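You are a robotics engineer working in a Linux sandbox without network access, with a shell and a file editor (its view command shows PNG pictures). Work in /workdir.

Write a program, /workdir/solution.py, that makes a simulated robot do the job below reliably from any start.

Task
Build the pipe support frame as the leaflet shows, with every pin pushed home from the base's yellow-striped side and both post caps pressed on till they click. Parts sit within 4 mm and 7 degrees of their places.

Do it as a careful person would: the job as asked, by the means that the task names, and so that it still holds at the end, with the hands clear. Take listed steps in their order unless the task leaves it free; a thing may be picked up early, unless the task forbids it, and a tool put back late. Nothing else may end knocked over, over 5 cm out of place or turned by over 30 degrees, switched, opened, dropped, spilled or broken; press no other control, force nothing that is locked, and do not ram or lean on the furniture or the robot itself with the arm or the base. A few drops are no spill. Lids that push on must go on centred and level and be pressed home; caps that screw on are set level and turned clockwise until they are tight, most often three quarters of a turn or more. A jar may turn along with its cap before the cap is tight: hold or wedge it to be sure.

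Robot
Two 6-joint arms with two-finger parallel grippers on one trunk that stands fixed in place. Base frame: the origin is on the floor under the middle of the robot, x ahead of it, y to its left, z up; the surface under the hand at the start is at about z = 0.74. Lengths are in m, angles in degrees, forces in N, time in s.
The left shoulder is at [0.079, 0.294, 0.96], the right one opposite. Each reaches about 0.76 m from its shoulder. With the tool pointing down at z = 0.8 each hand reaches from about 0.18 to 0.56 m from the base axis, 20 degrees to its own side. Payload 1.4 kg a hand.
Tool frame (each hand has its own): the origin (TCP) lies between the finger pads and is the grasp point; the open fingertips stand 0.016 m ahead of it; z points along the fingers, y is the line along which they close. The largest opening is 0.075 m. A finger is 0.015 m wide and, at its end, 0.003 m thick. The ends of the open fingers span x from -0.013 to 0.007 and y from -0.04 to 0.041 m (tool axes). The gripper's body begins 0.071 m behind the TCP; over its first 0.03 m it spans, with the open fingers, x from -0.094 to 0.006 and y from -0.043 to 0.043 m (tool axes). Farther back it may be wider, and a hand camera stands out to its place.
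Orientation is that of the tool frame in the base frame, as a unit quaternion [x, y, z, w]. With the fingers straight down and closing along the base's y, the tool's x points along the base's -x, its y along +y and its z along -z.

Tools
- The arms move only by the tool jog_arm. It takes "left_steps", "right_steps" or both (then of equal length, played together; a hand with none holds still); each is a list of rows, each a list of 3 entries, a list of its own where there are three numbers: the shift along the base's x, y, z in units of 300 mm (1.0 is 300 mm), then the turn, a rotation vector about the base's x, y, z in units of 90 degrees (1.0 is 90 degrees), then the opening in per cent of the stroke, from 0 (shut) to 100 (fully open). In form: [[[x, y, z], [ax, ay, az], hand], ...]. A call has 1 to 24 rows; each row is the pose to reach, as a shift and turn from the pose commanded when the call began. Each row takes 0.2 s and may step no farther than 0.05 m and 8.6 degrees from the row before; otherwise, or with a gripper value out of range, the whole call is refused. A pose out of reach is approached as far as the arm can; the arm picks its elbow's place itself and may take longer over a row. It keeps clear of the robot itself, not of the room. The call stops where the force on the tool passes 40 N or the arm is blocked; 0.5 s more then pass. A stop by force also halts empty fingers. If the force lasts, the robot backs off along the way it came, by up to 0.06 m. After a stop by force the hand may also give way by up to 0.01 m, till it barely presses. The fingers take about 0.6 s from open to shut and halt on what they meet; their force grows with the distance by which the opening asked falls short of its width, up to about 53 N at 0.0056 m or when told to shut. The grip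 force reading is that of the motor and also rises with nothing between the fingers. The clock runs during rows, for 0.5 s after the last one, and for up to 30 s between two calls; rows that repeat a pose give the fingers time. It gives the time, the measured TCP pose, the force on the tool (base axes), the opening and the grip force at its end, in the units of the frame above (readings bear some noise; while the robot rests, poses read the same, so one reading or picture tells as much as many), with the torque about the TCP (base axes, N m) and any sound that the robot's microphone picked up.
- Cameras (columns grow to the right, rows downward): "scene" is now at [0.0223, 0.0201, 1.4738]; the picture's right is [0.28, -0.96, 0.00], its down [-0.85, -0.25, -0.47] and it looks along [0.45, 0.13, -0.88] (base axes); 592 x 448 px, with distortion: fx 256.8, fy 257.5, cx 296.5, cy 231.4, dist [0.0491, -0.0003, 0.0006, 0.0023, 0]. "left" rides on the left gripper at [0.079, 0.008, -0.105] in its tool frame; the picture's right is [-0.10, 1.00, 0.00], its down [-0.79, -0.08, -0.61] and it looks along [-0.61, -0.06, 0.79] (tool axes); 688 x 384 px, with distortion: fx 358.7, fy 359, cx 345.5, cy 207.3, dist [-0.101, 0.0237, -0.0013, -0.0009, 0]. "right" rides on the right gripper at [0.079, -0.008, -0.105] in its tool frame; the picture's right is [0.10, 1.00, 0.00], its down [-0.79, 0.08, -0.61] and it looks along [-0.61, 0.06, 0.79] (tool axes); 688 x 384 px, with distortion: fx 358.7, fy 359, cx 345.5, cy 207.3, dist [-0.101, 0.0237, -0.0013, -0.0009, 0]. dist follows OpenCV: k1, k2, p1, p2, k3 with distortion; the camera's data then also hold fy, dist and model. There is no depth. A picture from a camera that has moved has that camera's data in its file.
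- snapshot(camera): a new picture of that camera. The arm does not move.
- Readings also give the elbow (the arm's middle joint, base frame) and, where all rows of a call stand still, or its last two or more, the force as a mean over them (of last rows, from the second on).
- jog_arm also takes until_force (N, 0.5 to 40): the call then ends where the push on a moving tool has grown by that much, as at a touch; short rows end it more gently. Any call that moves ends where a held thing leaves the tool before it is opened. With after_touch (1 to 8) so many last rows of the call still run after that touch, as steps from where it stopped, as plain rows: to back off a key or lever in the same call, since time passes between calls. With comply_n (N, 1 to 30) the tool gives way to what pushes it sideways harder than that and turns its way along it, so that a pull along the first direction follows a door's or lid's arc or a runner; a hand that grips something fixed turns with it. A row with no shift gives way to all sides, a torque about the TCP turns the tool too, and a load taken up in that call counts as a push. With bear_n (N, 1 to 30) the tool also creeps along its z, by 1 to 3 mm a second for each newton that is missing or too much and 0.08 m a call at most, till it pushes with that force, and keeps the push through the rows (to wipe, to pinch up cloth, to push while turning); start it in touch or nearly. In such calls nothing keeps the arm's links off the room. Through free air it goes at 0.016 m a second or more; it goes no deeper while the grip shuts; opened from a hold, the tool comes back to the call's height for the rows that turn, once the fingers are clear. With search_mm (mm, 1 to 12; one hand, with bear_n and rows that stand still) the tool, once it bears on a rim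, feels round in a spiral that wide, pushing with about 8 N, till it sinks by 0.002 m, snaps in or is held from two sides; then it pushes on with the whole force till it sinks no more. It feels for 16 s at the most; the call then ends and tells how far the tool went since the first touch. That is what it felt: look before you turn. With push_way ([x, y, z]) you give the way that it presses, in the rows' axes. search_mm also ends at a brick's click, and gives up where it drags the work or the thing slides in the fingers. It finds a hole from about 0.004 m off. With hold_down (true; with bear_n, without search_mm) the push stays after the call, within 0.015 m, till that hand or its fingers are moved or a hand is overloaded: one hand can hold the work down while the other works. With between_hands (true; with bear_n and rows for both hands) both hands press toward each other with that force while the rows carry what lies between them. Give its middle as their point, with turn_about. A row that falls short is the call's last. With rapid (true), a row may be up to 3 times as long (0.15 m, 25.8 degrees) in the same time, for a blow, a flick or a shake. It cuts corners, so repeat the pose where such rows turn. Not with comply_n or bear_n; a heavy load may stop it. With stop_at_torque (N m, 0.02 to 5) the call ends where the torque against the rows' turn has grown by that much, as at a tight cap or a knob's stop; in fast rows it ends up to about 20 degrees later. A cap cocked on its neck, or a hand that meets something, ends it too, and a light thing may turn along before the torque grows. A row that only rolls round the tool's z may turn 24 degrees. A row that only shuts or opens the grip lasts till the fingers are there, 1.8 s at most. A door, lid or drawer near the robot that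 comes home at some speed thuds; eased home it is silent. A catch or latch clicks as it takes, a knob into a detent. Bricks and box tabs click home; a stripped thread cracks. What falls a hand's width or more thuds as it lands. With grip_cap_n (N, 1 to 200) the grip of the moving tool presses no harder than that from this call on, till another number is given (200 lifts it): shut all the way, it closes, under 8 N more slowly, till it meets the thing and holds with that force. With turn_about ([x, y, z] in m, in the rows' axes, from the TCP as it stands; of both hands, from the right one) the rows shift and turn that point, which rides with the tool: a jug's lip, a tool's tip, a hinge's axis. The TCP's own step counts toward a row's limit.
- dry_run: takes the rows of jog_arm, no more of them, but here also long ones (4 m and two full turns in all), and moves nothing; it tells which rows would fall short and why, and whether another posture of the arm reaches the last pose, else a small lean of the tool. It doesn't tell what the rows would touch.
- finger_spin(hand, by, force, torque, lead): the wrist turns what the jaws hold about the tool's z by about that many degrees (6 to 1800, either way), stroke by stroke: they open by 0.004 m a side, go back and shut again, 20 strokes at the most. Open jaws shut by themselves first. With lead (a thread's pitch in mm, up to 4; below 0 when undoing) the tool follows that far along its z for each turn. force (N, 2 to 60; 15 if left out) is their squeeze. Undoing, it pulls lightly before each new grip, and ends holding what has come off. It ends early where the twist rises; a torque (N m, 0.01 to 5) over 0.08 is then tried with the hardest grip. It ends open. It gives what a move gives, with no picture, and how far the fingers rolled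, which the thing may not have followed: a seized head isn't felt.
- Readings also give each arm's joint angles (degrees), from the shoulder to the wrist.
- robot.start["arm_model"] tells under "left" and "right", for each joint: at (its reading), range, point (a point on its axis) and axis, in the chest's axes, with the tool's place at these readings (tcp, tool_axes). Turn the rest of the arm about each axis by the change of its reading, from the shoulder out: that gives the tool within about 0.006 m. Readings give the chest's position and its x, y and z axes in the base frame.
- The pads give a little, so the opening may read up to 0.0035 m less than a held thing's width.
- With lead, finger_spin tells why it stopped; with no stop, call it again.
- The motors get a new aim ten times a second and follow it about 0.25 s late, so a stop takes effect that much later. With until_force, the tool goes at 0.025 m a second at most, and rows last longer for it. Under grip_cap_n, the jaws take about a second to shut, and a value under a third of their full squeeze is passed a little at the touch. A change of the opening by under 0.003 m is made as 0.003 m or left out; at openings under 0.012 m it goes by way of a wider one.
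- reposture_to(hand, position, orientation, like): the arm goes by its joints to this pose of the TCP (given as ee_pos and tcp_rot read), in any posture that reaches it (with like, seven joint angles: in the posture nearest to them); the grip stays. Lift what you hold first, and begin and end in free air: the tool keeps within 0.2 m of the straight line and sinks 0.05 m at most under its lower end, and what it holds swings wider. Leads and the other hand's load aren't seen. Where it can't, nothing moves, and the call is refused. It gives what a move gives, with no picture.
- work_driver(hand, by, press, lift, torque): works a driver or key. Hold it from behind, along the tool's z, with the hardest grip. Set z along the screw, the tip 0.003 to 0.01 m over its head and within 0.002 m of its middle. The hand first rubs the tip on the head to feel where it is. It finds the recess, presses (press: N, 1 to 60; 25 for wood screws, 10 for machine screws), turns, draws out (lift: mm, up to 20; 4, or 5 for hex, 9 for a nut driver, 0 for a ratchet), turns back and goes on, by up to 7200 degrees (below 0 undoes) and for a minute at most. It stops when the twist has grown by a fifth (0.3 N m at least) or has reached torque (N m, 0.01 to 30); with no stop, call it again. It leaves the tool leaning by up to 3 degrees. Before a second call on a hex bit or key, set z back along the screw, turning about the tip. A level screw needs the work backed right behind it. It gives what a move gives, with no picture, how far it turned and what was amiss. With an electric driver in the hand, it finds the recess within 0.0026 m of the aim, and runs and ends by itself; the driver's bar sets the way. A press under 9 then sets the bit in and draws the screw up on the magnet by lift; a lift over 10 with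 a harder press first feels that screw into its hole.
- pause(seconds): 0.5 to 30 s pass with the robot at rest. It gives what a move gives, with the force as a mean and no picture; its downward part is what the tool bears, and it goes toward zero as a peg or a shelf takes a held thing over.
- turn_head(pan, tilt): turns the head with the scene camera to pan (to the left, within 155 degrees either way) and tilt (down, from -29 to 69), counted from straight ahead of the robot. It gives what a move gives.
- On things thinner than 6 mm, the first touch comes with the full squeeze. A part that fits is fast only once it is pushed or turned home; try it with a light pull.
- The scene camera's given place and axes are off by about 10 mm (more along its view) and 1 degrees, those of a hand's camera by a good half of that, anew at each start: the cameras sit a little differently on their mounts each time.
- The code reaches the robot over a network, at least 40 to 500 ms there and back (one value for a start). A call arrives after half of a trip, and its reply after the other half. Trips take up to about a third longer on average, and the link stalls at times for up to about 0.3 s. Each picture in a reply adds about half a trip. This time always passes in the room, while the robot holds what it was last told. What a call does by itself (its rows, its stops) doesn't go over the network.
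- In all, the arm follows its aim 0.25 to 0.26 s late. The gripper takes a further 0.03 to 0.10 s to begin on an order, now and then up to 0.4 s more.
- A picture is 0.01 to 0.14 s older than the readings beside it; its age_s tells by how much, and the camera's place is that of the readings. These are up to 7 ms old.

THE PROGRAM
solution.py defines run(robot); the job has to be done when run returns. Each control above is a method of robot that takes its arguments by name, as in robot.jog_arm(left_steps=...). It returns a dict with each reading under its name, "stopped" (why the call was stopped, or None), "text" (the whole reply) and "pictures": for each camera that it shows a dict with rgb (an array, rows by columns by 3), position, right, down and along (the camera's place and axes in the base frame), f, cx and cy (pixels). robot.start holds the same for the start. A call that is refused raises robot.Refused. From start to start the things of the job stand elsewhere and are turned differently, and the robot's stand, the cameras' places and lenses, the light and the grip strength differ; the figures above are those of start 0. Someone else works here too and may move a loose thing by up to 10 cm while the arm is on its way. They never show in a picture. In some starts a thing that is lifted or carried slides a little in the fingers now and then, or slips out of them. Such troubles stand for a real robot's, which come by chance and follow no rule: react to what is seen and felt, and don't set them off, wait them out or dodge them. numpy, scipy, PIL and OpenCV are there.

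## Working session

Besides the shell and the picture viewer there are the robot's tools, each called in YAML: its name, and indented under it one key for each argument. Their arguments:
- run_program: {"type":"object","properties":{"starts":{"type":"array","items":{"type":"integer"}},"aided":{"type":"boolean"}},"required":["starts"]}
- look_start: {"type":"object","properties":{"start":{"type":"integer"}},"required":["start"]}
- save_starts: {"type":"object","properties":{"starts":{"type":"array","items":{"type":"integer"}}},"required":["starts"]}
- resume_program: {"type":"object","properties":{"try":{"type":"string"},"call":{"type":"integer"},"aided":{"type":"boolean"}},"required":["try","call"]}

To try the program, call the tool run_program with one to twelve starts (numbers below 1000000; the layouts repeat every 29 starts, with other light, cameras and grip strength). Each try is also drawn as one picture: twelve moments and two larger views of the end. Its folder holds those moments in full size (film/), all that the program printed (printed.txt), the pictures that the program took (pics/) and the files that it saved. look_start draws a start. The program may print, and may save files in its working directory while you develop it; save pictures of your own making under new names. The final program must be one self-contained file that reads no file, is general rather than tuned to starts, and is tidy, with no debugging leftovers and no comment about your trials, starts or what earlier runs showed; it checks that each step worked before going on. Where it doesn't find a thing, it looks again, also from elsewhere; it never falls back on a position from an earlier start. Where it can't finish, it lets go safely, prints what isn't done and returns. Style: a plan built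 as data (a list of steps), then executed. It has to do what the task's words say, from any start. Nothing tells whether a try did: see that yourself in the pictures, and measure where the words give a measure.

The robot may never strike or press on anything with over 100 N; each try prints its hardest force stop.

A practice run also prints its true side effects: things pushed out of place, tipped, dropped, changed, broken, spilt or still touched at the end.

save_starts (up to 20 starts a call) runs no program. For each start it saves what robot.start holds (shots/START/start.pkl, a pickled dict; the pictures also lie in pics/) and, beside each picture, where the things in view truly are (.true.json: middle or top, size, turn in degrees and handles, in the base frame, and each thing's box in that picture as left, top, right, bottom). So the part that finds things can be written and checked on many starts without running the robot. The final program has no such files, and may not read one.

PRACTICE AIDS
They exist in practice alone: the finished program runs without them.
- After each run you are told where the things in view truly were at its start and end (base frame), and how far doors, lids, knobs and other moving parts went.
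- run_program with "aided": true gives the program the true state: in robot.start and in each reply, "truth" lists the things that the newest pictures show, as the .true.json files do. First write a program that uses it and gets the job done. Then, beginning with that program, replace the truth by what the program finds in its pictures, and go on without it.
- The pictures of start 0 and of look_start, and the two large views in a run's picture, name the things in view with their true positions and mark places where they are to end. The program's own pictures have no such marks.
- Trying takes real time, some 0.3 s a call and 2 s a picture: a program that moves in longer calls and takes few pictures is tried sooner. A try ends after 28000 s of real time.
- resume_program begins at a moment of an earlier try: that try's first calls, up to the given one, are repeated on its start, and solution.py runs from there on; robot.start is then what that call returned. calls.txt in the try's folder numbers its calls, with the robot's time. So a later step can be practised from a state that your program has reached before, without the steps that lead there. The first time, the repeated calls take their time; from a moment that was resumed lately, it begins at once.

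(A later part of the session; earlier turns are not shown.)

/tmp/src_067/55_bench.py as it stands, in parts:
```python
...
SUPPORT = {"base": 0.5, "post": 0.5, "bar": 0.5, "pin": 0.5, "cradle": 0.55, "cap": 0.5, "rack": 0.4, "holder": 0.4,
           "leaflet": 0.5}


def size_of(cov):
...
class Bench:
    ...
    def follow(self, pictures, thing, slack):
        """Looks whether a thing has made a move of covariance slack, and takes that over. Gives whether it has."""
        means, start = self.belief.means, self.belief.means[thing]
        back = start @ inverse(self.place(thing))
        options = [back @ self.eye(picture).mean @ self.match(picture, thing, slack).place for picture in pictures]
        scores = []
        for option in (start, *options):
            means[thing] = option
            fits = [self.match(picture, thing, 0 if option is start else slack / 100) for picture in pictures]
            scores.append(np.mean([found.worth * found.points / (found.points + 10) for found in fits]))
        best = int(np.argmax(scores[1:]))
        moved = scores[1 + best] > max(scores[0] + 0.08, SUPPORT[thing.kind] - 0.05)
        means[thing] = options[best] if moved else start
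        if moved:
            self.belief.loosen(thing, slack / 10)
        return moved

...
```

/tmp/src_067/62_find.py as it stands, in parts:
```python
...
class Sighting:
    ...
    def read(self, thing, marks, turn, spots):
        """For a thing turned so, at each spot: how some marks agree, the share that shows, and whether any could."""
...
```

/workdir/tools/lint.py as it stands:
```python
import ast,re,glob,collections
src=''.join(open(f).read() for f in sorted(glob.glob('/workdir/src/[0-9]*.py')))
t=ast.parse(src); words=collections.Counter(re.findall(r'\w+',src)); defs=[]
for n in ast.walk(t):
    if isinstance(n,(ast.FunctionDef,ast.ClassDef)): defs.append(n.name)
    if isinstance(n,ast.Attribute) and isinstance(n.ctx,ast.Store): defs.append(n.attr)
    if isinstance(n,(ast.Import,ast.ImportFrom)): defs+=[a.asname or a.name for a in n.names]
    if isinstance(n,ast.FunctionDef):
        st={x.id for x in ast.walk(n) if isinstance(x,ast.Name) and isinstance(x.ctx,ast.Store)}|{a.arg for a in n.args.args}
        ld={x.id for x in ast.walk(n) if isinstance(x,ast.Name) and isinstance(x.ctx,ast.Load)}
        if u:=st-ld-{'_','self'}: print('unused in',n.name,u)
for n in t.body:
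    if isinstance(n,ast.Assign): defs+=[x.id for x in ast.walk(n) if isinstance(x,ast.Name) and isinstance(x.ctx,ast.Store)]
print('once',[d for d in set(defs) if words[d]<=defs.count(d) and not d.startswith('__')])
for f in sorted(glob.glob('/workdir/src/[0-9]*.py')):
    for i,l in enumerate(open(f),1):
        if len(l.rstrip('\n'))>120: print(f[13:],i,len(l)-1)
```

```bash
cd /workdir; cat src/30_fit.py; cat tools/caprp.py; grep -n "check_side" -A45 src/70_handle.py | head -120
```

```text
# ---------------------------------------------------------------- fitting shapes to pictures

class Picture:
    """A camera's picture, with the lens model and the solids that stand in the way."""

    def __init__(self, data, arm=None):
        self.arm = arm
        self.rgb = np.ascontiguousarray(data["rgb"])
        self.smooth = cv2.GaussianBlur(self.rgb.astype(np.float32), (0, 0), 0.6)
        self.size = np.array(self.rgb.shape[1::-1])
        self.focal = np.array([data["f"], data.get("fy", data["f"])])
        self.centre = np.array([data["cx"], data["cy"]]) - 0.5
        self.dist = np.array(data.get("dist", np.zeros(5)), float)
        axes = np.column_stack([data["right"], data["down"], data["along"]])
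        self.given = pose(data["position"], Rotation.from_matrix(axes).as_matrix())
        self.blockers = []

    def project(self, points):
        depth = np.maximum(points[..., 2], 1e-3)
        x, y = points[..., 0] / depth, points[..., 1] / depth
        k1, k2, p1, p2, k3 = self.dist
        r2 = np.minimum(x * x + y * y, 4.0)
        radial = 1 + r2 * (k1 + r2 * (k2 + r2 * k3))
        return np.stack([x * radial + 2 * p1 * x * y + p2 * (r2 + 2 * x * x),
                         y * radial + 2 * p2 * x * y + p1 * (r2 + 2 * y * y)], axis=-1) * self.focal + self.centre

    def rays(self, pixels):
        matrix = np.array([[self.focal[0], 0, self.centre[0]], [0, self.focal[1], self.centre[1]], [0, 0, 1]])
        flat = cv2.undistortPoints(np.asarray(pixels, float).reshape(-1, 1, 2), matrix, self.dist)[:, 0]
        return np.column_stack([flat, np.ones(len(flat))])

    def shows(self, points, border=4):
        """Which points (camera axes) lie in the picture with nothing known in front of them."""
        pixels = self.project(points)
        keep = (points[:, 2] > 0.02) & (pixels > border).all(1) & (pixels < self.size - 1 - border).all(1)
        for place, solids, margin in self.blockers:
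            back = inverse(place)
            local = apply(back, points)
            for solid in solids:
                keep[keep] = ~solid.hides(back[:3, 3], local[keep], margin)
        return keep

    def sample(self, pixels, image=None):
        image = self.smooth if image is None else image
        pixels = pixels.astype(np.float32)
        return cv2.remap(image, pixels[..., 0], pixels[..., 1], cv2.INTER_LINEAR, borderMode=cv2.BORDER_REPLICATE)


class Outline:
    """The edges of a shape as they would show in a picture with the shape at `place` (camera axes)."""

    def __init__(self, picture, shape, place):
        at, tangent, out, cue, trust, edge = shape.seen_from(inverse(place)[:3, 3])
        keep = picture.shows(apply(place, at))
        self.share = keep.mean() if len(keep) else 0.0
        self.picture, self.place = picture, place
        self.at, self.cue, self.trust, self.edge = at[keep], cue[keep], trust[keep], edge[keep]
        self.pixels = self.pixels_at(place)
        along = unit(picture.project(apply(place, self.at + 1e-4 * tangent[keep])) - self.pixels)
        self.normal = along[:, ::-1] * [1, -1]
        outward = picture.project(apply(place, self.at + 1e-4 * out[keep])) - self.pixels
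        self.normal *= np.where((outward * self.normal).sum(1) < 0, -1, 1)[:, None]
        self.flaw = 0.25 ** 2 + (0.15 * MM * picture.focal[0] / apply(place, self.at)[:, 2]) ** 2
        self.weight = self.trust / (0.5 ** 2 + self.flaw * np.bincount(self.edge)[self.edge] / 2)

    def pixels_at(self, place):
        return self.picture.project(apply(place, self.at))

    def offsets(self, place):
        """How far each point moves along its normal, in pixels, if the shape stands at place."""
        return ((self.pixels_at(place) - self.pixels) * self.normal).sum(1)

    def jacobian(self):
        return np.column_stack([self.offsets(nudge(self.place, 1e-5 * e)) for e in np.eye(6)]) / 1e-5

    def profiles(self, reach):
        """Edge strength (about 1 for a plain edge) along each point's normal, every half pixel."""
        steps = np.arange(-reach - 0.5, reach + 1, 0.5)
        line = self.pixels[:, None] + steps[None, :, None] * self.normal[:, None]
        along = self.normal[:, None, ::-1] * [1, -1]
        before, middle, after = (self.picture.sample(line + k * along) for k in (-1.5, 0, 1.5))
        colour = (before + middle + after) / 3
        inward = colour[:, :-2] - colour[:, 2:]
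        cued = np.maximum((inward * CUES[self.cue][:, None]).sum(2), 0)
        slope = np.where(self.cue[:, None] == ANY, np.linalg.norm(inward, axis=2), cued)
        askew = np.linalg.norm(after - before, axis=2)[:, 1:-1] / 3
        straight = slope ** 2 / (slope ** 2 + 2 * askew ** 2 + 1e-6)
        scale = 3.0 + 0.05 * colour[:, 1:-1].mean(2)
        return steps[1:-1], slope, slope * straight / scale

    def candidates(self, reach, count=4):
        """The strongest edges across each point: their offsets in pixels and their merits in 0..1."""
        steps, slope, strength = self.profiles(reach)
        low, mid, high = slope[:, :-2], slope[:, 1:-1], slope[:, 2:]
        peaks = np.where((mid >= low) & (mid > high), strength[:, 1:-1], 0)
        where = steps[1:-1] + 0.25 * (high - low) / np.maximum(2 * mid - low - high, 1e-6)
        best = np.argsort(-peaks, axis=1)[:, :count]
        peaks = np.take_along_axis(peaks, best, 1)
        merit = peaks ** 2 / (peaks ** 2 + 0.6 ** 2) * (peaks / (peaks[:, :1] + 1e-6)) ** 0.25
        return np.where(peaks > 0, np.take_along_axis(where, best, 1), 1e3), merit


@dataclass
class Fit:
    """A fitted pose, what the picture says about it (info, pull), and the share of its edges that show.

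    Its freedom is the log of the number of unlike poses among which it was sought.
    """
    place: np.ndarray
    info: np.ndarray = field(default_factory=lambda: np.zeros((6, 6)))
    pull: np.ndarray = field(default_factory=lambda: np.zeros(6))
    support: float = 0.0
    points: int = 0
    surprise: float = 0.0
    freedom: float = 0.0

    @property
    def worth(self):
        return self.support - 0.004 * self.surprise


def settle(picture, shape, start, prior, cov, reaches=(6, 3, 2.5)):
    """Draws a shape's edges onto the picture's, from `start`, against a prior belief (prior, cov).

    Blur and glare make outlines swell or shrink, so a seventh unknown stands for that.
    """
    place = start
    for reach in reaches:
        outline = Outline(picture, shape, place)
        if len(outline.at) < 8:
            return Fit(start)
        found, merit = outline.candidates(reach)
        jacobian = np.column_stack([outline.jacobian(), outline.trust == 1])
        stiffness = np.linalg.inv(block_diag(cov, outline.flaw.mean()))
        back, step = np.r_[step_between(place, prior), 0], np.zeros(7)
        leeway = np.minimum((jacobian[:, :6] @ cov * jacobian[:, :6]).sum(1, keepdims=True), reach ** 2 / 4 - 1)
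        for part in (1, 0.5, 0.25, 0.1, 0, 0):
            match = merit * np.exp(-0.5 * (found - (jacobian @ step)[:, None]) ** 2 / (0.8 ** 2 + part * leeway))
            share = match / (match.sum(1, keepdims=True) + 0.15)
            info = (jacobian.T * (outline.weight * share.sum(1))) @ jacobian
            pull = jacobian.T @ (outline.weight * (share * np.where(share > 0, found, 0)).sum(1))
            step = np.linalg.solve(info + stiffness, pull + stiffness @ back)
        place = nudge(place, step[:6])
    hits = (merit * np.exp(-0.5 * (found - (jacobian @ step)[:, None]) ** 2)).max(1)
    off = step_between(prior, place)
    swell = info[:6, 6] / (info[6, 6] + stiffness[6, 6])
    info, pull = info[:6, :6] - np.outer(swell, info[6, :6]), pull[:6] - swell * pull[6]
    return Fit(place, info, pull - info @ step[:6], np.average(hits, weights=outline.trust), len(hits),
               off @ stiffness[:6, :6] @ off)


def fit(picture, shape, prior, cov, tries=3):
    """Finds a shape near where it is believed to be (camera axes), anywhere within that belief."""
    outline = Outline(picture, shape, prior)
    if len(outline.at) < 8:
        return Fit(prior)
    root = np.linalg.cholesky(cov)
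    moves = outline.jacobian() @ root
    _, sizes, ways = np.linalg.svd(moves / np.sqrt(len(moves)), full_matrices=False)
    if sizes[0] < 1.2:
        return settle(picture, shape, prior, prior, cov)
    reach = int(np.clip(3.5 * np.linalg.norm(moves, axis=1).max(), 6, 70))
    steps, _, strength = outline.profiles(reach)
    merit = (strength ** 2 / (strength ** 2 + 1.0)).astype(np.float32)
    rng = np.random.default_rng(0)
    draws = np.vstack([np.zeros(6), rng.normal(size=(2500, 6)) * 1.3 * np.minimum(sizes / 2, 1)]) @ ways
    rows = np.arange(len(moves))
    for blur in np.geomspace(max(sizes[0] / 3, 1.0), 1.0, 4):
        soft = cv2.GaussianBlur(cv2.dilate(merit, np.ones((1, 2 * int(blur) + 1))), (0, 1), 2 * blur)
        index = np.clip(np.rint((draws @ moves.T - steps[0]) * 2).astype(int), 0, len(steps) - 1)
        score = soft[rows, index] @ outline.trust / outline.trust.sum() - 0.003 * (draws ** 2).sum(1)
        kept = []
        for i in np.argsort(-score)[:400]:
            if all(np.linalg.norm(ways @ (draws[i] - other) * sizes) > 1.5 * blur for other in kept):
                kept.append(draws[i])
                if len(kept) == 10:
                    break
        jitter = rng.normal(size=(120, 6)) * np.minimum(0.7 * blur / sizes, 0.6) @ ways
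        draws = (np.array(kept)[:, None] + np.vstack([np.zeros(6), jitter])).reshape(-1, 6)
    fits = [settle(picture, shape, nudge(prior, root @ draw), prior, cov) for draw in kept[:tries]]
    return replace(max(fits, key=lambda found: found.worth), freedom=np.log(np.maximum(sizes, 1)).sum())
from scn import *
import os
CASES={502:dict(b0=(.349,.084,-15),b1=(.448,.064,-98),arm=0,pics=(1015,1020,1022,(1025,1026),(1028,1029)),first=940),
       495:dict(b0=(.401,-.056,-172),b1=(.45,-.106,-84),arm=1,pics=(876,880,882,(884,885),(887,888)),first=807)}
def build(n):
    C=CASES[n]; b=Bench(FakeRobot(n)); b.caution=1; D=f'/workdir/runs/062_start{n}/pics/'
    mount={a:inverse(a.reading)@b.lenses[a.name].given for a in b.arms}
    F={int(os.path.basename(f).split('_')[0]):f[:-4] for f in glob.glob(D+'*.png') if 'scene' not in f}
    def pic(i,width=75):
        a=b.arms[F[i].endswith('right')]; p=Picture(dict(json.load(open(F[i]+'.json')),rgb=cv2.imread(F[i]+'.png')[...,::-1]),a)
        r=p.given@inverse(mount[a]); a.take_in({a.name+'_ee_pos':r[:3,3],a.name+'_tcp_rot':Rotation.from_matrix(r[:3,:3]).as_quat(),a.name+'_width':width*MM}); a.command=a.joints
        o=b.other(a); b.lenses[a.name]=p; return p
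    def solo(i):
        p=pic(i); o=b.other(p.arm); o.joints=o.solve(o.parking); return p
    base=b.put(Thing('base'),None,flat_pose(*C['b0']),spread((1,1,.2),(.05,.05,.5))); ids=sorted(i for i in F if i>0)
    P={a:[] for a in b.arms}
    for i in ids[:12]: p=solo(i); P[p.arm].append(p); b.measure(p,base)
    for a in b.arms: b.measure_hand(a,P[a])
    b.put(base,None,flat_pose(*C['b1']),spread((1,1,.2),(.05,.05,.5))); S=leaflet_slots(); B=Builder(b,S)
    for s in S[:2]: s.part=b.put(Thing('post'),base,s.place,FITTINGS['post'].seated/2)
    for s in S[2:12]: s.part=b.put(Thing(s.kind),base,s.place,FITTINGS[s.kind].seated)
    k=0
    for i in ids:
        if 330<i<C['pics'][0]:
            p=solo(i); b.belief.loosen(base,SHOVED/9)
            k+=sum(bool(b.measure(p,t)) for t in (base,S[0].part,S[1].part))
    arm=b.arms[C['arm']]; pic(C['pics'][2],35); slot=S[12]; G=GRIPS['cap']; goal=shift(z=.018)@B.goal(slot)
    d=[(gap(goal@t@h,arm.tool)[1],i) for i,h in enumerate(G.holds[:36]) for t in G.twins]; hold=G.holds[min(d)[1]]
    cap=b.put(Thing('cap'),arm,inverse(hold),spread(0,0)); B.loosen_load(arm,GRIPPED)
    return B,arm,cap,slot,pic,solo,C
if __name__=='__main__':
  for n in (502,495):
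    B,arm,cap,slot,pic,solo,C=build(n); b=B.bench; h0=b.belief.means[cap]; print('==',n); ims=[]
    _m=b.match
    def match(p,t,slack=0):
        f=_m(p,t,slack)
        if t is cap and (LOG or p.arm is not arm): print('      ',p.arm.name,'wide' if np.ndim(slack) and slack[0,0]>1e-6 else '',f'n{f.points} sup {f.support:.2f} sur {f.surprise:.0f} fr {f.freedom:.1f}')
        return f
    b.match=match; LOG=False
    for e in C['pics']:
        ps=[pic(i,75 if k==0 else 35) for k,i in enumerate(e)] if type(e) is tuple else [pic(e,35)]
        if len(ps)==1: o=b.other(arm); o.joints=o.solve(o.parking)
        seen=[b.measure(p,t) for p in ps for t in B.around(slot)] if e!=C['pics'][0] else []
        ok=B.check_load(arm,ps); P=b.place(cap)
        print(e,'steady',ok,seen,'moved',mmdeg(step_between(h0,b.belief.means[cap])),'tilt',round(np.degrees(np.arccos(P[2,2])),1),'doubt',np.round(np.array(B.doubts_at_mouth(arm,slot))/MM,2))
107:    def check_side(self, arm, bar):
108-        """Makes sure that a bar lies on its side as believed, since an upright one looks much the same."""
109-        picture, place = self.bench.lenses[arm.name], self.bench.place(bar)
110-        upright = flat_pose(*apply(place, BAR_HEIGHT / 2 * MM * EZ)[:2], heading(place))
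111-        back = inverse(self.bench.eye(picture).mean)
112-        fits = (fit(picture, bar.shape, back @ rest, in_axes(rest, ROLLED)) for rest in (place, upright))
113-        for_side, for_upright = ((found.worth - SUPPORT["bar"]) * found.points for found in fits)
114-        if for_upright > for_side + 9:
115-            self.bench.put(bar, None, upright, in_axes(upright, 9 * ON_TABLE))
116-            bar.lie, bar.tried = LIES["bar"][0], []
117-            raise Setback("a bar stands upright after all")
118-
119-    def confirm(self, arm, part):
120-        """Measures a part that is about to be taken, and makes sure that it still lies as the grasp was planned."""
121-        before = self.bench.place(part)
122-        self.belief.loosen(part, in_axes(before, ON_TABLE))
123-        if not self.bench.look(arm, part, in_axes(before, NUDGED / (16 if part.kind == "pin" else 1))):
124-            if self.is_upright_cap(part):
125-                self.suppose_upturned(part)
126-                if self.bench.look(arm, part, in_axes(before, NUDGED / 9)):
127-                    raise Setback("a cap stands on its head")
128-            part.credit = -1
129-            raise Setback(f"a {part.kind} isn't where it was")
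130-        distance, angle = gap(before, self.bench.place(part))
131-        if distance > 0.01 or angle > 8:
132-            part.tried = []
133-            raise Setback(f"a {part.kind} has moved")
134-        if part.kind == "bar" and abs(before[2, 2]) < 0.7:
135:            self.check_side(arm, part)
136-
137-    def close_on(self, grasp):
138-        """Shuts the fingers on a part; gives by what step the pads are off their aim."""
139-        arm, part, grips = grasp.arm, grasp.part, GRIPS[grasp.part.kind]
140-        self.bench.other(arm).park()
141-        part.tried.append((arm, grips.twins[grasp.twin] @ grips.holds[grasp.hold]))
142-        roomy = arm.room(self.bench.obstacles(arm), arm.solve(self.approach(grasp)[3:]), STROKE)[0] > 8 * MM
143-        arm.reopen(STROKE if roomy else grips.widths[grasp.hold] + PLAY)
144-        arm.travel(self.approach(grasp)[3])
145-        self.confirm(arm, part)
146-        arm.opening = grips.widths[grasp.hold] + PLAY
147-        arm.glide(self.approach(grasp)[3])
148-        arm.glide(self.approach(grasp)[2])
149-        if self.bench.measure(self.bench.snap(arm), part) is False:
150-            self.confirm(arm, part)
151-        arm.glide(self.approach(grasp)[1], 4)
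152-        if self.is_upright_cap(part):
153-            self.feel_top(grasp)
154-        arm.settle(self.approach(grasp)[0], 0.8)
155-        off = step_between(self.approach(grasp)[0] @ pose(PAD), arm.tool @ pose(PAD))
156-        if np.linalg.norm(off[:3]) > 4 * MM:
157-            self.bench.bumped([arm])
158-            raise Setback(f"something keeps the fingers off a {part.kind}")
159-        arm.set_grip(0, touching=True)
160-        return off
161-
162-    def take(self, grasp):
163-        """Grips a part and lifts it."""
164-        arm, part, grips = grasp.arm, grasp.part, GRIPS[grasp.part.kind]
165-        off = self.close_on(grasp)
166-        if abs(arm.width - grips.widths[grasp.hold]) > 5:
167-            raise Setback(f"the {part.kind} isn't between the fingers")
168-        hold = nudge(grips.holds[grasp.hold] @ pose(PAD), off * [1, 0, 1, 0, 1, 0]) @ pose(-PAD)
169-        self.lift(arm, part, hold, CANTED if grasp.cant else GRIPPED)
170-        part.tried.pop()
171-
172-    def pluck(self, grasp):
173-        """Takes up a part by feel alone, with the fingers wide open."""
174-        arm = grasp.arm
175-        self.bench.other(arm).park()
176-        arm.reopen(STROKE)
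177-        arm.travel(self.approach(grasp)[3])
178-        arm.glide(self.approach(grasp)[0], 4)
179-        arm.set_grip(0, touching=True)
180-        self.lift(arm, grasp.part, GRIPS[grasp.part.kind].holds[grasp.hold], SLID)
```

```bash
cd /workdir; tools/py tools/caprp.py 2>&1 | grep -v "^      " > /tmp/cap_before.txt; cat /tmp/cap_before.txt
python3 - <<'E'
import re
def sub(f,a,b):
    s=open(f).read(); assert s.count(a)==1,(f,a); open(f,'w').write(s.replace(a,b))
sub('src/30_fit.py','''        return self.support - 0.004 * self.surprise
''','''        return self.support - 0.004 * self.surprise

    def evidence(self, least):
        """How many more edge points bear the pose out than the least share that is asked for."""
        return (self.worth - least) * self.points
''')
sub('src/55_bench.py','''           "leaflet": 0.5}
''','''           "leaflet": 0.5}
CONVINCING = 9
''')
sub('src/55_bench.py','''        scores = []
        for option in (start, *options):
''','''        least, scores, evidence = SUPPORT[thing.kind], [], []
        for option in (start, *options):
''')
sub('src/55_bench.py','''        best = int(np.argmax(scores[1:]))
        moved = scores[1 + best] > max(scores[0] + 0.08, SUPPORT[thing.kind] - 0.05)
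''','''            evidence.append(sum(found.evidence(least) for found in fits))
        best = int(np.argmax(scores[1:]))
        moved = scores[1 + best] > max(scores[0] + 0.08, least - 0.05) and evidence[1 + best] > evidence[0] + CONVINCING
''')
sub('src/70_handle.py','''((found.worth - SUPPORT["bar"]) * found.points for found in fits)
        if for_upright > for_side + 9:''','''(found.evidence(SUPPORT["bar"]) for found in fits)
        if for_upright > for_side + CONVINCING:''')
E
grep -n "follow(" src/*.py; cat tools/build.sh; cat tools/dv; head -20 tools/scn.py
```

```text
== 502
1015 steady True [] moved [ 0.4 -0.2  0.8 -0.   0.5  0.1] tilt 9.7 doubt [1.5]
1020 steady False [True, None] moved [ 1.  -0.2 -2.  -0.5  1.5 -0.2] tilt 7.5 doubt [0.8]
1022 steady True [True, None] moved [ 1.1 -0.3 -2.3 -0.5  1.5 -0.3] tilt 1.6 doubt [0.8]
(1025, 1026) steady False [None, True, True, None] moved [-2.   0.   1.1 -0.3  9.2  0.1] tilt 6.1 doubt [0.5]
(1028, 1029) steady True [None, True, True, None] moved [-2.   0.   1.4 -0.2  9.5  0.4] tilt 6.4 doubt [0.5]
== 495
876 steady True [] moved [ 0.4  0.1 -0.3  0.2  0.8  0.1] tilt 0.9 doubt [1.]
880 steady True [True, True] moved [ 0.3 -0.1  0.  -0.1  1.1 -0.1] tilt 0.1 doubt [0.5]
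882 steady False [True, None] moved [  4.6  -0.5   1.2  -0.1 -15.3  -0.1] tilt 16.2 doubt [0.8]
(884, 885) steady True [True, True, True, None] moved [  4.8  -0.5   1.3  -0.1 -15.8  -0.1] tilt 16.7 doubt [0.7]
(887, 888) steady True [True, True, True, None] moved [  4.9  -0.5   1.4  -0.1 -16.2  -0.1] tilt 17.1 doubt [0.7]
src/55_bench.py:193:    def follow(self, pictures, thing, slack):
src/55_bench.py:226:        self.follow([picture], thing, slack)
src/70_handle.py:205:        slid = self.bench.follow(pictures, arm.load, self.about_pads(arm, SLID))
#!/bin/bash
cat /workdir/src/[0-9]*.py "$@" > /workdir/solution.py
#!/bin/bash
cd /workdir; tools/build.sh tools/tail.py tools/svlog.py tools/svrep.py "$@"; tools/py -c "compile(open('solution.py').read(),'s','exec')"
from rl import *
import json,time
KIND={'frame base':'base','frame post':'post','frame crossbar':'bar','frame pin':'pin','pipe cradle':'cradle','post cap':'cap'}
class FakeRobot:
    class Refused(Exception): pass
    def __init__(s,n): s.start=pickle.load(open(f'/workdir/shots/{n}/start.pkl','rb'))
def true_pose(t):
    k=KIND[t['name']]; h={'pin':0,'base':.0285,'post':.095,'bar':.015,'cradle':.015,'cap':.0115}[k]
    P=pose(t['centre'])@spin(EZ,t['yaw'])
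    if k=='pin': return P@spin(EZ,90)@spin(EY,t['tilt']-90)
    return P@spin(EX,t['tilt'])@shift(z=-h)
def scene(n):
    b=Bench(FakeRobot(n)); b.caution=1; T={}
    for a in b.arms: a.joints=a.command=a.solve(a.parking)
    for f in glob.glob(f'/workdir/shots/{n}/pics/*.true.json'):
        J=json.load(open(f)); J=J if isinstance(J,list) else J.get('things',J)
        for t in J: T[(t['name'],tuple(np.round(t.get('centre',[0]),2)))]=t
    for t in T.values():
        if t['name'] in KIND: b.put(Thing(KIND[t['name']]),None,true_pose(t),spread(1,1))
        if t['name']=='leaflet' and t['centre'][1]<.45: b.put(Thing('leaflet'),None,pose((*t['centre'][:2],TABLE),EZ*(t['yaw']+90)*DEG)@shift(-0.0965)@spin(EY,LEAFLET_LEAN),spread(5,1))
```

```bash
cd /workdir; tools/build.sh; cat tools/rl.py | head -20; tools/py tools/caprp.py 2>&1 | cut -c1-170; sed -n 180,260p src/70_handle.py
```

```text
import sys,pickle,glob,numpy as np
sys.path.insert(0,'/workdir/tools')
from dev import *
np.set_printoptions(precision=1,suppress=True,linewidth=200)
def load(run):
    d=glob.glob(f'/workdir/runs/{int(run):03d}_*')[0] if '_' not in str(run) else '/workdir/runs/'+run
    return pickle.load(open(d+'/log.pkl','rb'))
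def rd(r,n): return pose(r[n+'_ee_pos'],Rotation.from_quat(r[n+'_tcp_rot']).as_matrix())
import dev
class _U(pickle.Unpickler):
    def persistent_load(s,i):
        if i.startswith('S:'): return SHAPES[i[2:]]
        if i.startswith('C:'): return getattr(dev,i[2:])
        return (lambda p:np.ones(p.shape[:-1],bool)) if i=='lambda' else None
def state(run,n):
    B,loc=_U(open(f'/workdir/runs/{run}/state_{n}.pkl','rb')).load()
    B.tight=getattr(B,'tight',False)
    for t in B.bench.things: t.lie=getattr(t,'lie',None)
    for s in B.slots: s.tried_by=getattr(s,'tried_by',Counter())
    return B,loc
== 502
1015 steady True [] moved [ 0.4 -0.2  0.8 -0.   0.5  0.1] tilt 9.7 doubt [1.5]
1020 steady True [True, None] moved [ 0.3 -0.2  1.2 -0.1  0.7  0.1] tilt 8.3 doubt [0.7]
1022 steady True [True, None] moved [ 0.4 -0.3  1.3  0.   0.4  0.1] tilt 2.8 doubt [0.7]
       right wide n95 sup 0.69 sur 3 fr 2.7
       right  n92 sup 0.59 sur 34 fr 0.0
       right  n95 sup 0.70 sur 0 fr 0.2
       right  n92 sup 0.59 sur 44 fr 0.2
       right  n92 sup 0.59 sur 34 fr 0.0
(1025, 1026) steady True [None, True, True, None] moved [ 0.6 -0.4  1.3  0.1  0.1  0. ] tilt 3.1 doubt [0.7]
       right wide n95 sup 0.70 sur 4 fr 2.7
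       right  n94 sup 0.56 sur 28 fr 0.0
       right  n94 sup 0.70 sur 0 fr 0.2
       right  n93 sup 0.54 sur 31 fr 0.0
       right  n94 sup 0.56 sur 28 fr 0.0
(1028, 1029) steady True [None, True, True, None] moved [ 0.7 -0.4  1.3  0.1 -0.1  0. ] tilt 3.3 doubt [0.7]
== 495
876 steady True [] moved [ 0.4  0.1 -0.3  0.2  0.8  0.1] tilt 0.9 doubt [1.]
880 steady True [True, True] moved [ 0.3 -0.1  0.  -0.1  1.1 -0.1] tilt 0.1 doubt [0.5]
882 steady True [True, None] moved [ 0.3 -0.2  0.2 -0.3  1.1 -0.2] tilt 0.6 doubt [0.5]
       left wide n90 sup 0.64 sur 3 fr 2.3
       left  n97 sup 0.60 sur 2 fr 0.0
       left  n89 sup 0.64 sur 0 fr 0.0
       left  n97 sup 0.47 sur 10 fr 0.0
       left  n97 sup 0.60 sur 2 fr 0.0
(884, 885) steady True [True, True, True, None] moved [ 0.3 -0.2  0.5 -0.3  0.8 -0.3] tilt 0.6 doubt [0.4]
       left wide n91 sup 0.61 sur 2 fr 2.4
       left  n95 sup 0.59 sur 1 fr 0.0
       left  n90 sup 0.61 sur 0 fr 0.0
       left  n95 sup 0.42 sur 12 fr 0.0
       left  n95 sup 0.59 sur 1 fr 0.0
(887, 888) steady True [True, True, True, None] moved [ 0.4 -0.2  0.5 -0.3  0.6 -0.3] tilt 0.6 doubt [0.4]
        self.lift(arm, grasp.part, GRIPS[grasp.part.kind].holds[grasp.hold], SLID)

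    def lift(self, arm, part, hold, doubt):
        self.bench.put(part, arm, inverse(hold), spread(0, 0))
        self.loosen_load(arm, doubt)
        for lifted in LIFTS @ arm.tool:
            if joint_slack(arm.solve(lifted)) > 1:
                arm.glide(lifted, 5)
                break
        arm.withdraw()
        self.check_load(arm, [self.bench.snap(arm)])

    def about_pads(self, arm, cov):
        """A covariance of the load's pose in the fingers, given in tool axes about the pads, in the load's axes."""
        to_load = adjoint(inverse(self.belief.means[arm.load]) @ pose(PAD))
        return to_load @ cov @ to_load.T

    def loosen_load(self, arm, cov):
        self.belief.loosen(arm.load, self.about_pads(arm, cov))

    def check_load(self, arm, pictures):
        """Measures how the load sits in the fingers, where it may have slid; gives whether it sits as it did."""
        if arm.width < 8:
            raise Setback(f"the {arm.load.kind} has slipped out")
        self.loosen_load(arm, SLID / 400)
        slid = self.bench.follow(pictures, arm.load, self.about_pads(arm, SLID))
        return any([self.bench.measure(picture, arm.load) for picture in pictures]) and not slid

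    def elbow_room(self, part, places, avoid=()):
        """How far a part at some places would be from other things and boxes, the stand and the table's edges."""
        others = self.bench.bodies(thing for thing in self.bench.things if thing is not part)
        obstacles = Obstacles([(shift(0.03, 0, -0.05), ROOM[:1]), *self.bench.keep_out, *others, *avoid])
        corners = np.vstack([list(itertools.product(*limits)) for limits in part.shape.bulk])
        flat = places.reshape(-1, 4, 4)
        room = self.bench.table_room(apply(flat, corners)).min(axis=1) + 0.01
        room[room > 0] = np.minimum(room[room > 0], obstacles.room([(flat[room > 0], part.shape.skin, 0)]))
        return room.reshape(places.shape[:-2])

    def spots(self, part, rest, avoid):
        """Free places for a part to rest in, by spot and turn; the spots nearest to it come first."""
        here = self.bench.place(part)[:3, 3]
        grid = np.array([(x, y, TABLE) for x in np.arange(0.21, 0.64, 0.02) for y in np.arange(-0.6, 0.6, 0.02)])
        grid = grid[np.argsort(np.linalg.norm(grid - here, axis=1))]
        places = shifts(grid)[:, None] @ np.array(turns_about(EZ, 8)) @ rest
        found, free = [], self.elbow_room(part, places, avoid) > 0.022
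        for i in np.flatnonzero(free.any(axis=1)):
            if all(np.linalg.norm(grid[i] - grid[j]) > 0.055 or (free[i] & ~free[j]).any() for j in found):
                found.append(i)
        return [places[i][free[i]] for i in found]

    def set_down(self, arm, place):
        """Puts the load down on the table."""
        part = arm.load
        arm.travel(shift(z=HOVER + LAST_STRETCH) @ place @ inverse(self.belief.means[part]))
        self.check_load(arm, [self.bench.snap(arm)])
        goal = place @ inverse(self.belief.means[part])
        arm.glide(shift(z=LAST_STRETCH) @ goal)
        arm.probe(goal, -EZ, np.arange(4, -16, -2.5) * MM, [PAD])
        arm.set_grip(arm.width + 12)
        self.bench.put(part, None, place, in_axes(place, 4 * ON_TABLE))
        arm.withdraw()
        arm.reopen(STROKE)
        self.bench.look(arm, part, in_axes(place, NUDGED / 9))

    def move(self, part, rests, suits=None, avoid=()):
        """Moves a part to the nearest free place that suits(place); gives whether there is one that a hand can do."""
        grips, here, cants = GRIPS[part.kind], self.bench.place(part), carrying_cants(part)
        picks = {arm: self.picks(arm, part, here, grips.every, cants).min(axis=(1, 2, 3)) + grips.costs
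                 for arm in self.bench.arms}
        arms = sorted((arm for arm in picks if np.isfinite(picks[arm].min())), key=lambda arm: picks[arm].min())
        for rest, more, arm in itertools.product(rests, (self.work_area, []), arms):
            obstacles = self.bench.obstacles(arm, [part], arms=False)
            for places in self.spots(part, rest, [*avoid, *more])[:40]:
                later = put_costs(arm, grips, places, -EZ, LAST_STRETCH, obstacles, picks[arm] < picks[arm].min() + 5)
                totals = (later + picks[arm][:, None]).min(axis=0)
                for i in np.argsort(totals):
                    if np.isfinite(totals[i]) and (suits is None or suits(places[i])):
                        self.take(self.choose(part, {arm: later[:, i]}, cants=cants))
                        self.set_down(arm, places[i])
                        return True
        return False
```

```bash
cd /workdir; tools/build.sh; tools/py -c "compile(open('solution.py').read(),'s','exec')"; tools/py tools/lint.py; awk 'length>120' solution.py | wc -l; wc -l solution.py; rm -rf /tmp/src_068; cp -r src /tmp/src_068
```

```text
once []
0
3193 solution.py
```

run_program:
  starts: [501,495,502]

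```text
start 501: the program ran to its end; ended at 1340 s after 979 calls; force stops 0; side effects: none; picture: runs/068_start501/film.png
truly, at the start (base frame, m): frame base middle [0.357, -0.011, 0.768], turned -107.0 degrees; frame post middle [0.629, 0.226, 0.835], turned -159.0 degrees; frame pin middle [0.338, 0.332, 0.763], turned -90.0 degrees; frame pin middle [0.338, 0.28, 0.763], turned -90.0 degrees; frame pin middle [0.338, 0.228, 0.763], turned -90.0 degrees; frame crossbar middle [0.22, 0.294, 0.755], turned -79.0 degrees; pipe cradle middle [0.426, 0.465, 0.755], turned -161.0 degrees; frame post middle [0.581, -0.376, 0.835], turned 105.0 degrees; frame pin middle [0.338, -0.268, 0.763], turned -90.0 degrees; frame pin middle [0.338, -0.32, 0.763], turned -90.0 degrees; frame pin middle [0.338, -0.372, 0.763], turned -90.0 degrees; frame crossbar middle [0.218, -0.312, 0.755], turned -79.0 degrees; pipe cradle middle [0.481, -0.419, 0.755], turned -145.0 degrees; post cap middle [0.317, 0.396, 0.751], turned -83.0 degrees; post cap middle [0.46, -0.336, 0.751], turned 93.0 degrees; leaflet middle [0.633, -0.121, 0.873], turned -89.0 degrees
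truly, at the end (base frame, m): frame base middle [0.438, -0.053, 0.768], turned -81.0 degrees; frame post middle [0.423, 0.046, 0.847], turned 99.0 degrees; frame pin middle [0.416, 0.044, 0.886], turned -81.0 degrees; frame pin middle [0.416, 0.045, 0.816], turned -82.0 degrees; frame pin middle [0.411, 0.044, 0.782], turned -89.0 degrees; frame crossbar middle [0.438, -0.053, 0.906], turned -82.0 degrees; pipe cradle middle [0.439, -0.053, 0.924], turned 99.0 degrees; frame post middle [0.453, -0.151, 0.847], turned 99.0 degrees; frame pin middle [0.445, -0.153, 0.816], turned -81.0 degrees; frame pin middle [0.44, -0.154, 0.782], turned -89.0 degrees; frame pin middle [0.445, -0.152, 0.886], turned -83.0 degrees; frame crossbar middle [0.438, -0.053, 0.836], turned -81.0 degrees; pipe cradle middle [0.439, -0.053, 0.854], turned -81.0 degrees; post cap middle [0.423, 0.046, 0.945], turned -171.0 degrees; post cap middle [0.453, -0.151, 0.945], turned 99.0 degrees; lock bolt middle [0.262, 0.544, 0.772], turned -90.0 degrees
The frame is built.

start 495: the program ran to its end; ended at 1620 s after 1049 calls; force stops 0; side effects: none; picture: runs/068_start495/film.png
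truly, at the start (base frame, m): frame base middle [0.401, -0.056, 0.768], turned -172.0 degrees; frame post middle [0.261, 0.175, 0.835], turned 101.0 degrees; frame pin middle [0.388, 0.282, 0.763], turned -90.0 degrees; frame pin middle [0.388, 0.23, 0.763], turned -90.0 degrees; frame pin middle [0.388, 0.178, 0.763], turned -90.0 degrees; frame crossbar middle [0.428, 0.083, 0.755], turned -167.0 degrees; pipe cradle middle [0.497, 0.425, 0.755], turned -54.0 degrees; frame post middle [0.485, -0.458, 0.835], turned 26.0 degrees; frame pin middle [0.388, -0.318, 0.763], turned -90.0 degrees; frame pin middle [0.388, -0.37, 0.763], turned -90.0 degrees; frame pin middle [0.388, -0.422, 0.763], turned -90.0 degrees; frame crossbar middle [0.275, -0.385, 0.755], turned -103.0 degrees; pipe cradle middle [0.684, -0.269, 0.755], turned 26.0 degrees; post cap middle [0.58, 0.269, 0.751], turned -116.0 degrees; post cap middle [0.396, -0.206, 0.751], turned 180.0 degrees; leaflet middle [0.687, 0.0, 0.873], turned -84.0 degrees
truly, at the end (base frame, m): frame base middle [0.446, -0.106, 0.768], turned -85.0 degrees; frame post middle [0.437, -0.007, 0.847], turned 6.0 degrees; frame pin middle [0.429, -0.008, 0.816], turned -84.0 degrees; frame pin middle [0.449, -0.206, 0.886], turned -85.0 degrees; frame pin middle [0.429, -0.007, 0.886], turned -85.0 degrees; frame crossbar middle [0.447, -0.105, 0.906], turned -84.0 degrees; pipe cradle middle [0.447, -0.107, 0.854], turned -84.0 degrees; frame post middle [0.456, -0.205, 0.847], turned 95.0 degrees; frame pin middle [0.448, -0.206, 0.816], turned -85.0 degrees; frame pin middle [0.424, -0.007, 0.782], turned -83.0 degrees; frame pin middle [0.443, -0.207, 0.782], turned -83.0 degrees; frame crossbar middle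 [0.447, -0.106, 0.836], turned 96.0 degrees; pipe cradle middle [0.447, -0.105, 0.924], turned 95.0 degrees; post cap middle [0.456, -0.205, 0.945], turned -175.0 degrees; post cap middle [0.437, -0.007, 0.945], turned 6.0 degrees; lock bolt middle [0.312, 0.494, 0.772], turned -90.0 degrees
The frame is built.

start 502: the program ran to its end; ended at 1639 s after 1106 calls; force stops 0; side effects: none; picture: runs/068_start502/film.png
truly, at the start (base frame, m): frame base middle [0.349, 0.084, 0.768], turned -15.0 degrees; frame post middle [0.432, 0.416, 0.835], turned -177.0 degrees; frame pin middle [0.338, 0.382, 0.763], turned -90.0 degrees; frame pin middle [0.338, 0.33, 0.763], turned -90.0 degrees; frame pin middle [0.338, 0.278, 0.763], turned -90.0 degrees; frame crossbar middle [0.234, 0.312, 0.755], turned -90.0 degrees; pipe cradle middle [0.493, 0.427, 0.755], turned -114.0 degrees; frame post middle [0.643, -0.369, 0.835], turned 165.0 degrees; frame pin middle [0.338, -0.218, 0.763], turned -90.0 degrees; frame pin middle [0.338, -0.27, 0.763], turned -90.0 degrees; frame pin middle [0.338, -0.322, 0.763], turned -90.0 degrees; frame crossbar middle [0.212, -0.255, 0.755], turned -84.0 degrees; pipe cradle middle [0.451, -0.297, 0.755], turned 18.0 degrees; post cap middle [0.541, 0.246, 0.751], turned 113.0 degrees; post cap middle [0.31, -0.065, 0.751], turned -167.0 degrees; leaflet middle [0.643, -0.011, 0.873], turned -87.0 degrees
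truly, at the end (base frame, m): frame base middle [0.451, 0.062, 0.768], turned -98.0 degrees; frame post middle [0.465, 0.162, 0.847], turned 82.0 degrees; frame pin middle [0.429, -0.036, 0.886], turned -96.0 degrees; frame pin middle [0.457, 0.163, 0.886], turned -98.0 degrees; frame pin middle [0.457, 0.163, 0.816], turned -98.0 degrees; frame crossbar middle [0.451, 0.063, 0.836], turned -98.0 degrees; pipe cradle middle [0.452, 0.062, 0.854], turned -98.0 degrees; frame post middle [0.437, -0.037, 0.847], turned -98.0 degrees; frame pin middle [0.425, -0.035, 0.782], turned -90.0 degrees; frame pin middle [0.43, -0.036, 0.816], turned -99.0 degrees; frame pin middle [0.452, 0.163, 0.782], turned -96.0 degrees; frame crossbar middle [0.451, 0.063, 0.906], turned -98.0 degrees; pipe cradle middle [0.452, 0.063, 0.924], turned 82.0 degrees; post cap middle [0.437, -0.037, 0.945], turned 172.0 degrees; post cap middle [0.465, 0.162, 0.945], turned 82.0 degrees; lock bolt middle [0.262, 0.594, 0.772], turned -90.0 degrees
fit the upper crossbar: stopped in row 4 (right hand): the held thing left the tool; the commanded pose is now the measured one
The frame is built.
```

View /workdir/runs/068_start501/film.png

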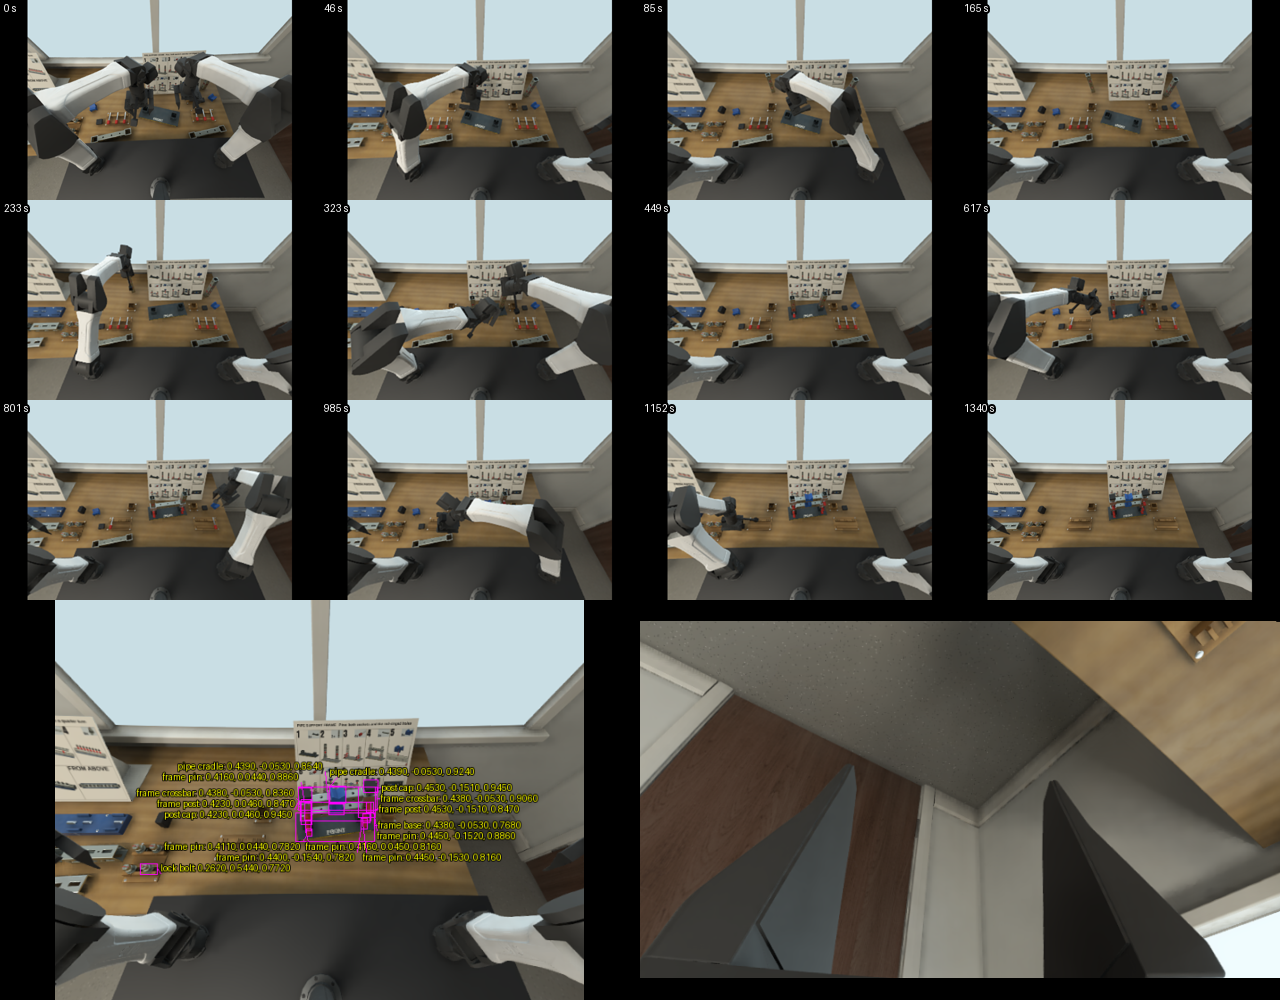

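```bash
cd /workdir; cp solution.py /tmp/solution_068.py; du -sh runs; ls runs | wc -l; df -h . | tail -1
```

```text
19G	runs
272
/dev/vda        252G   21G   61G  26% /
```

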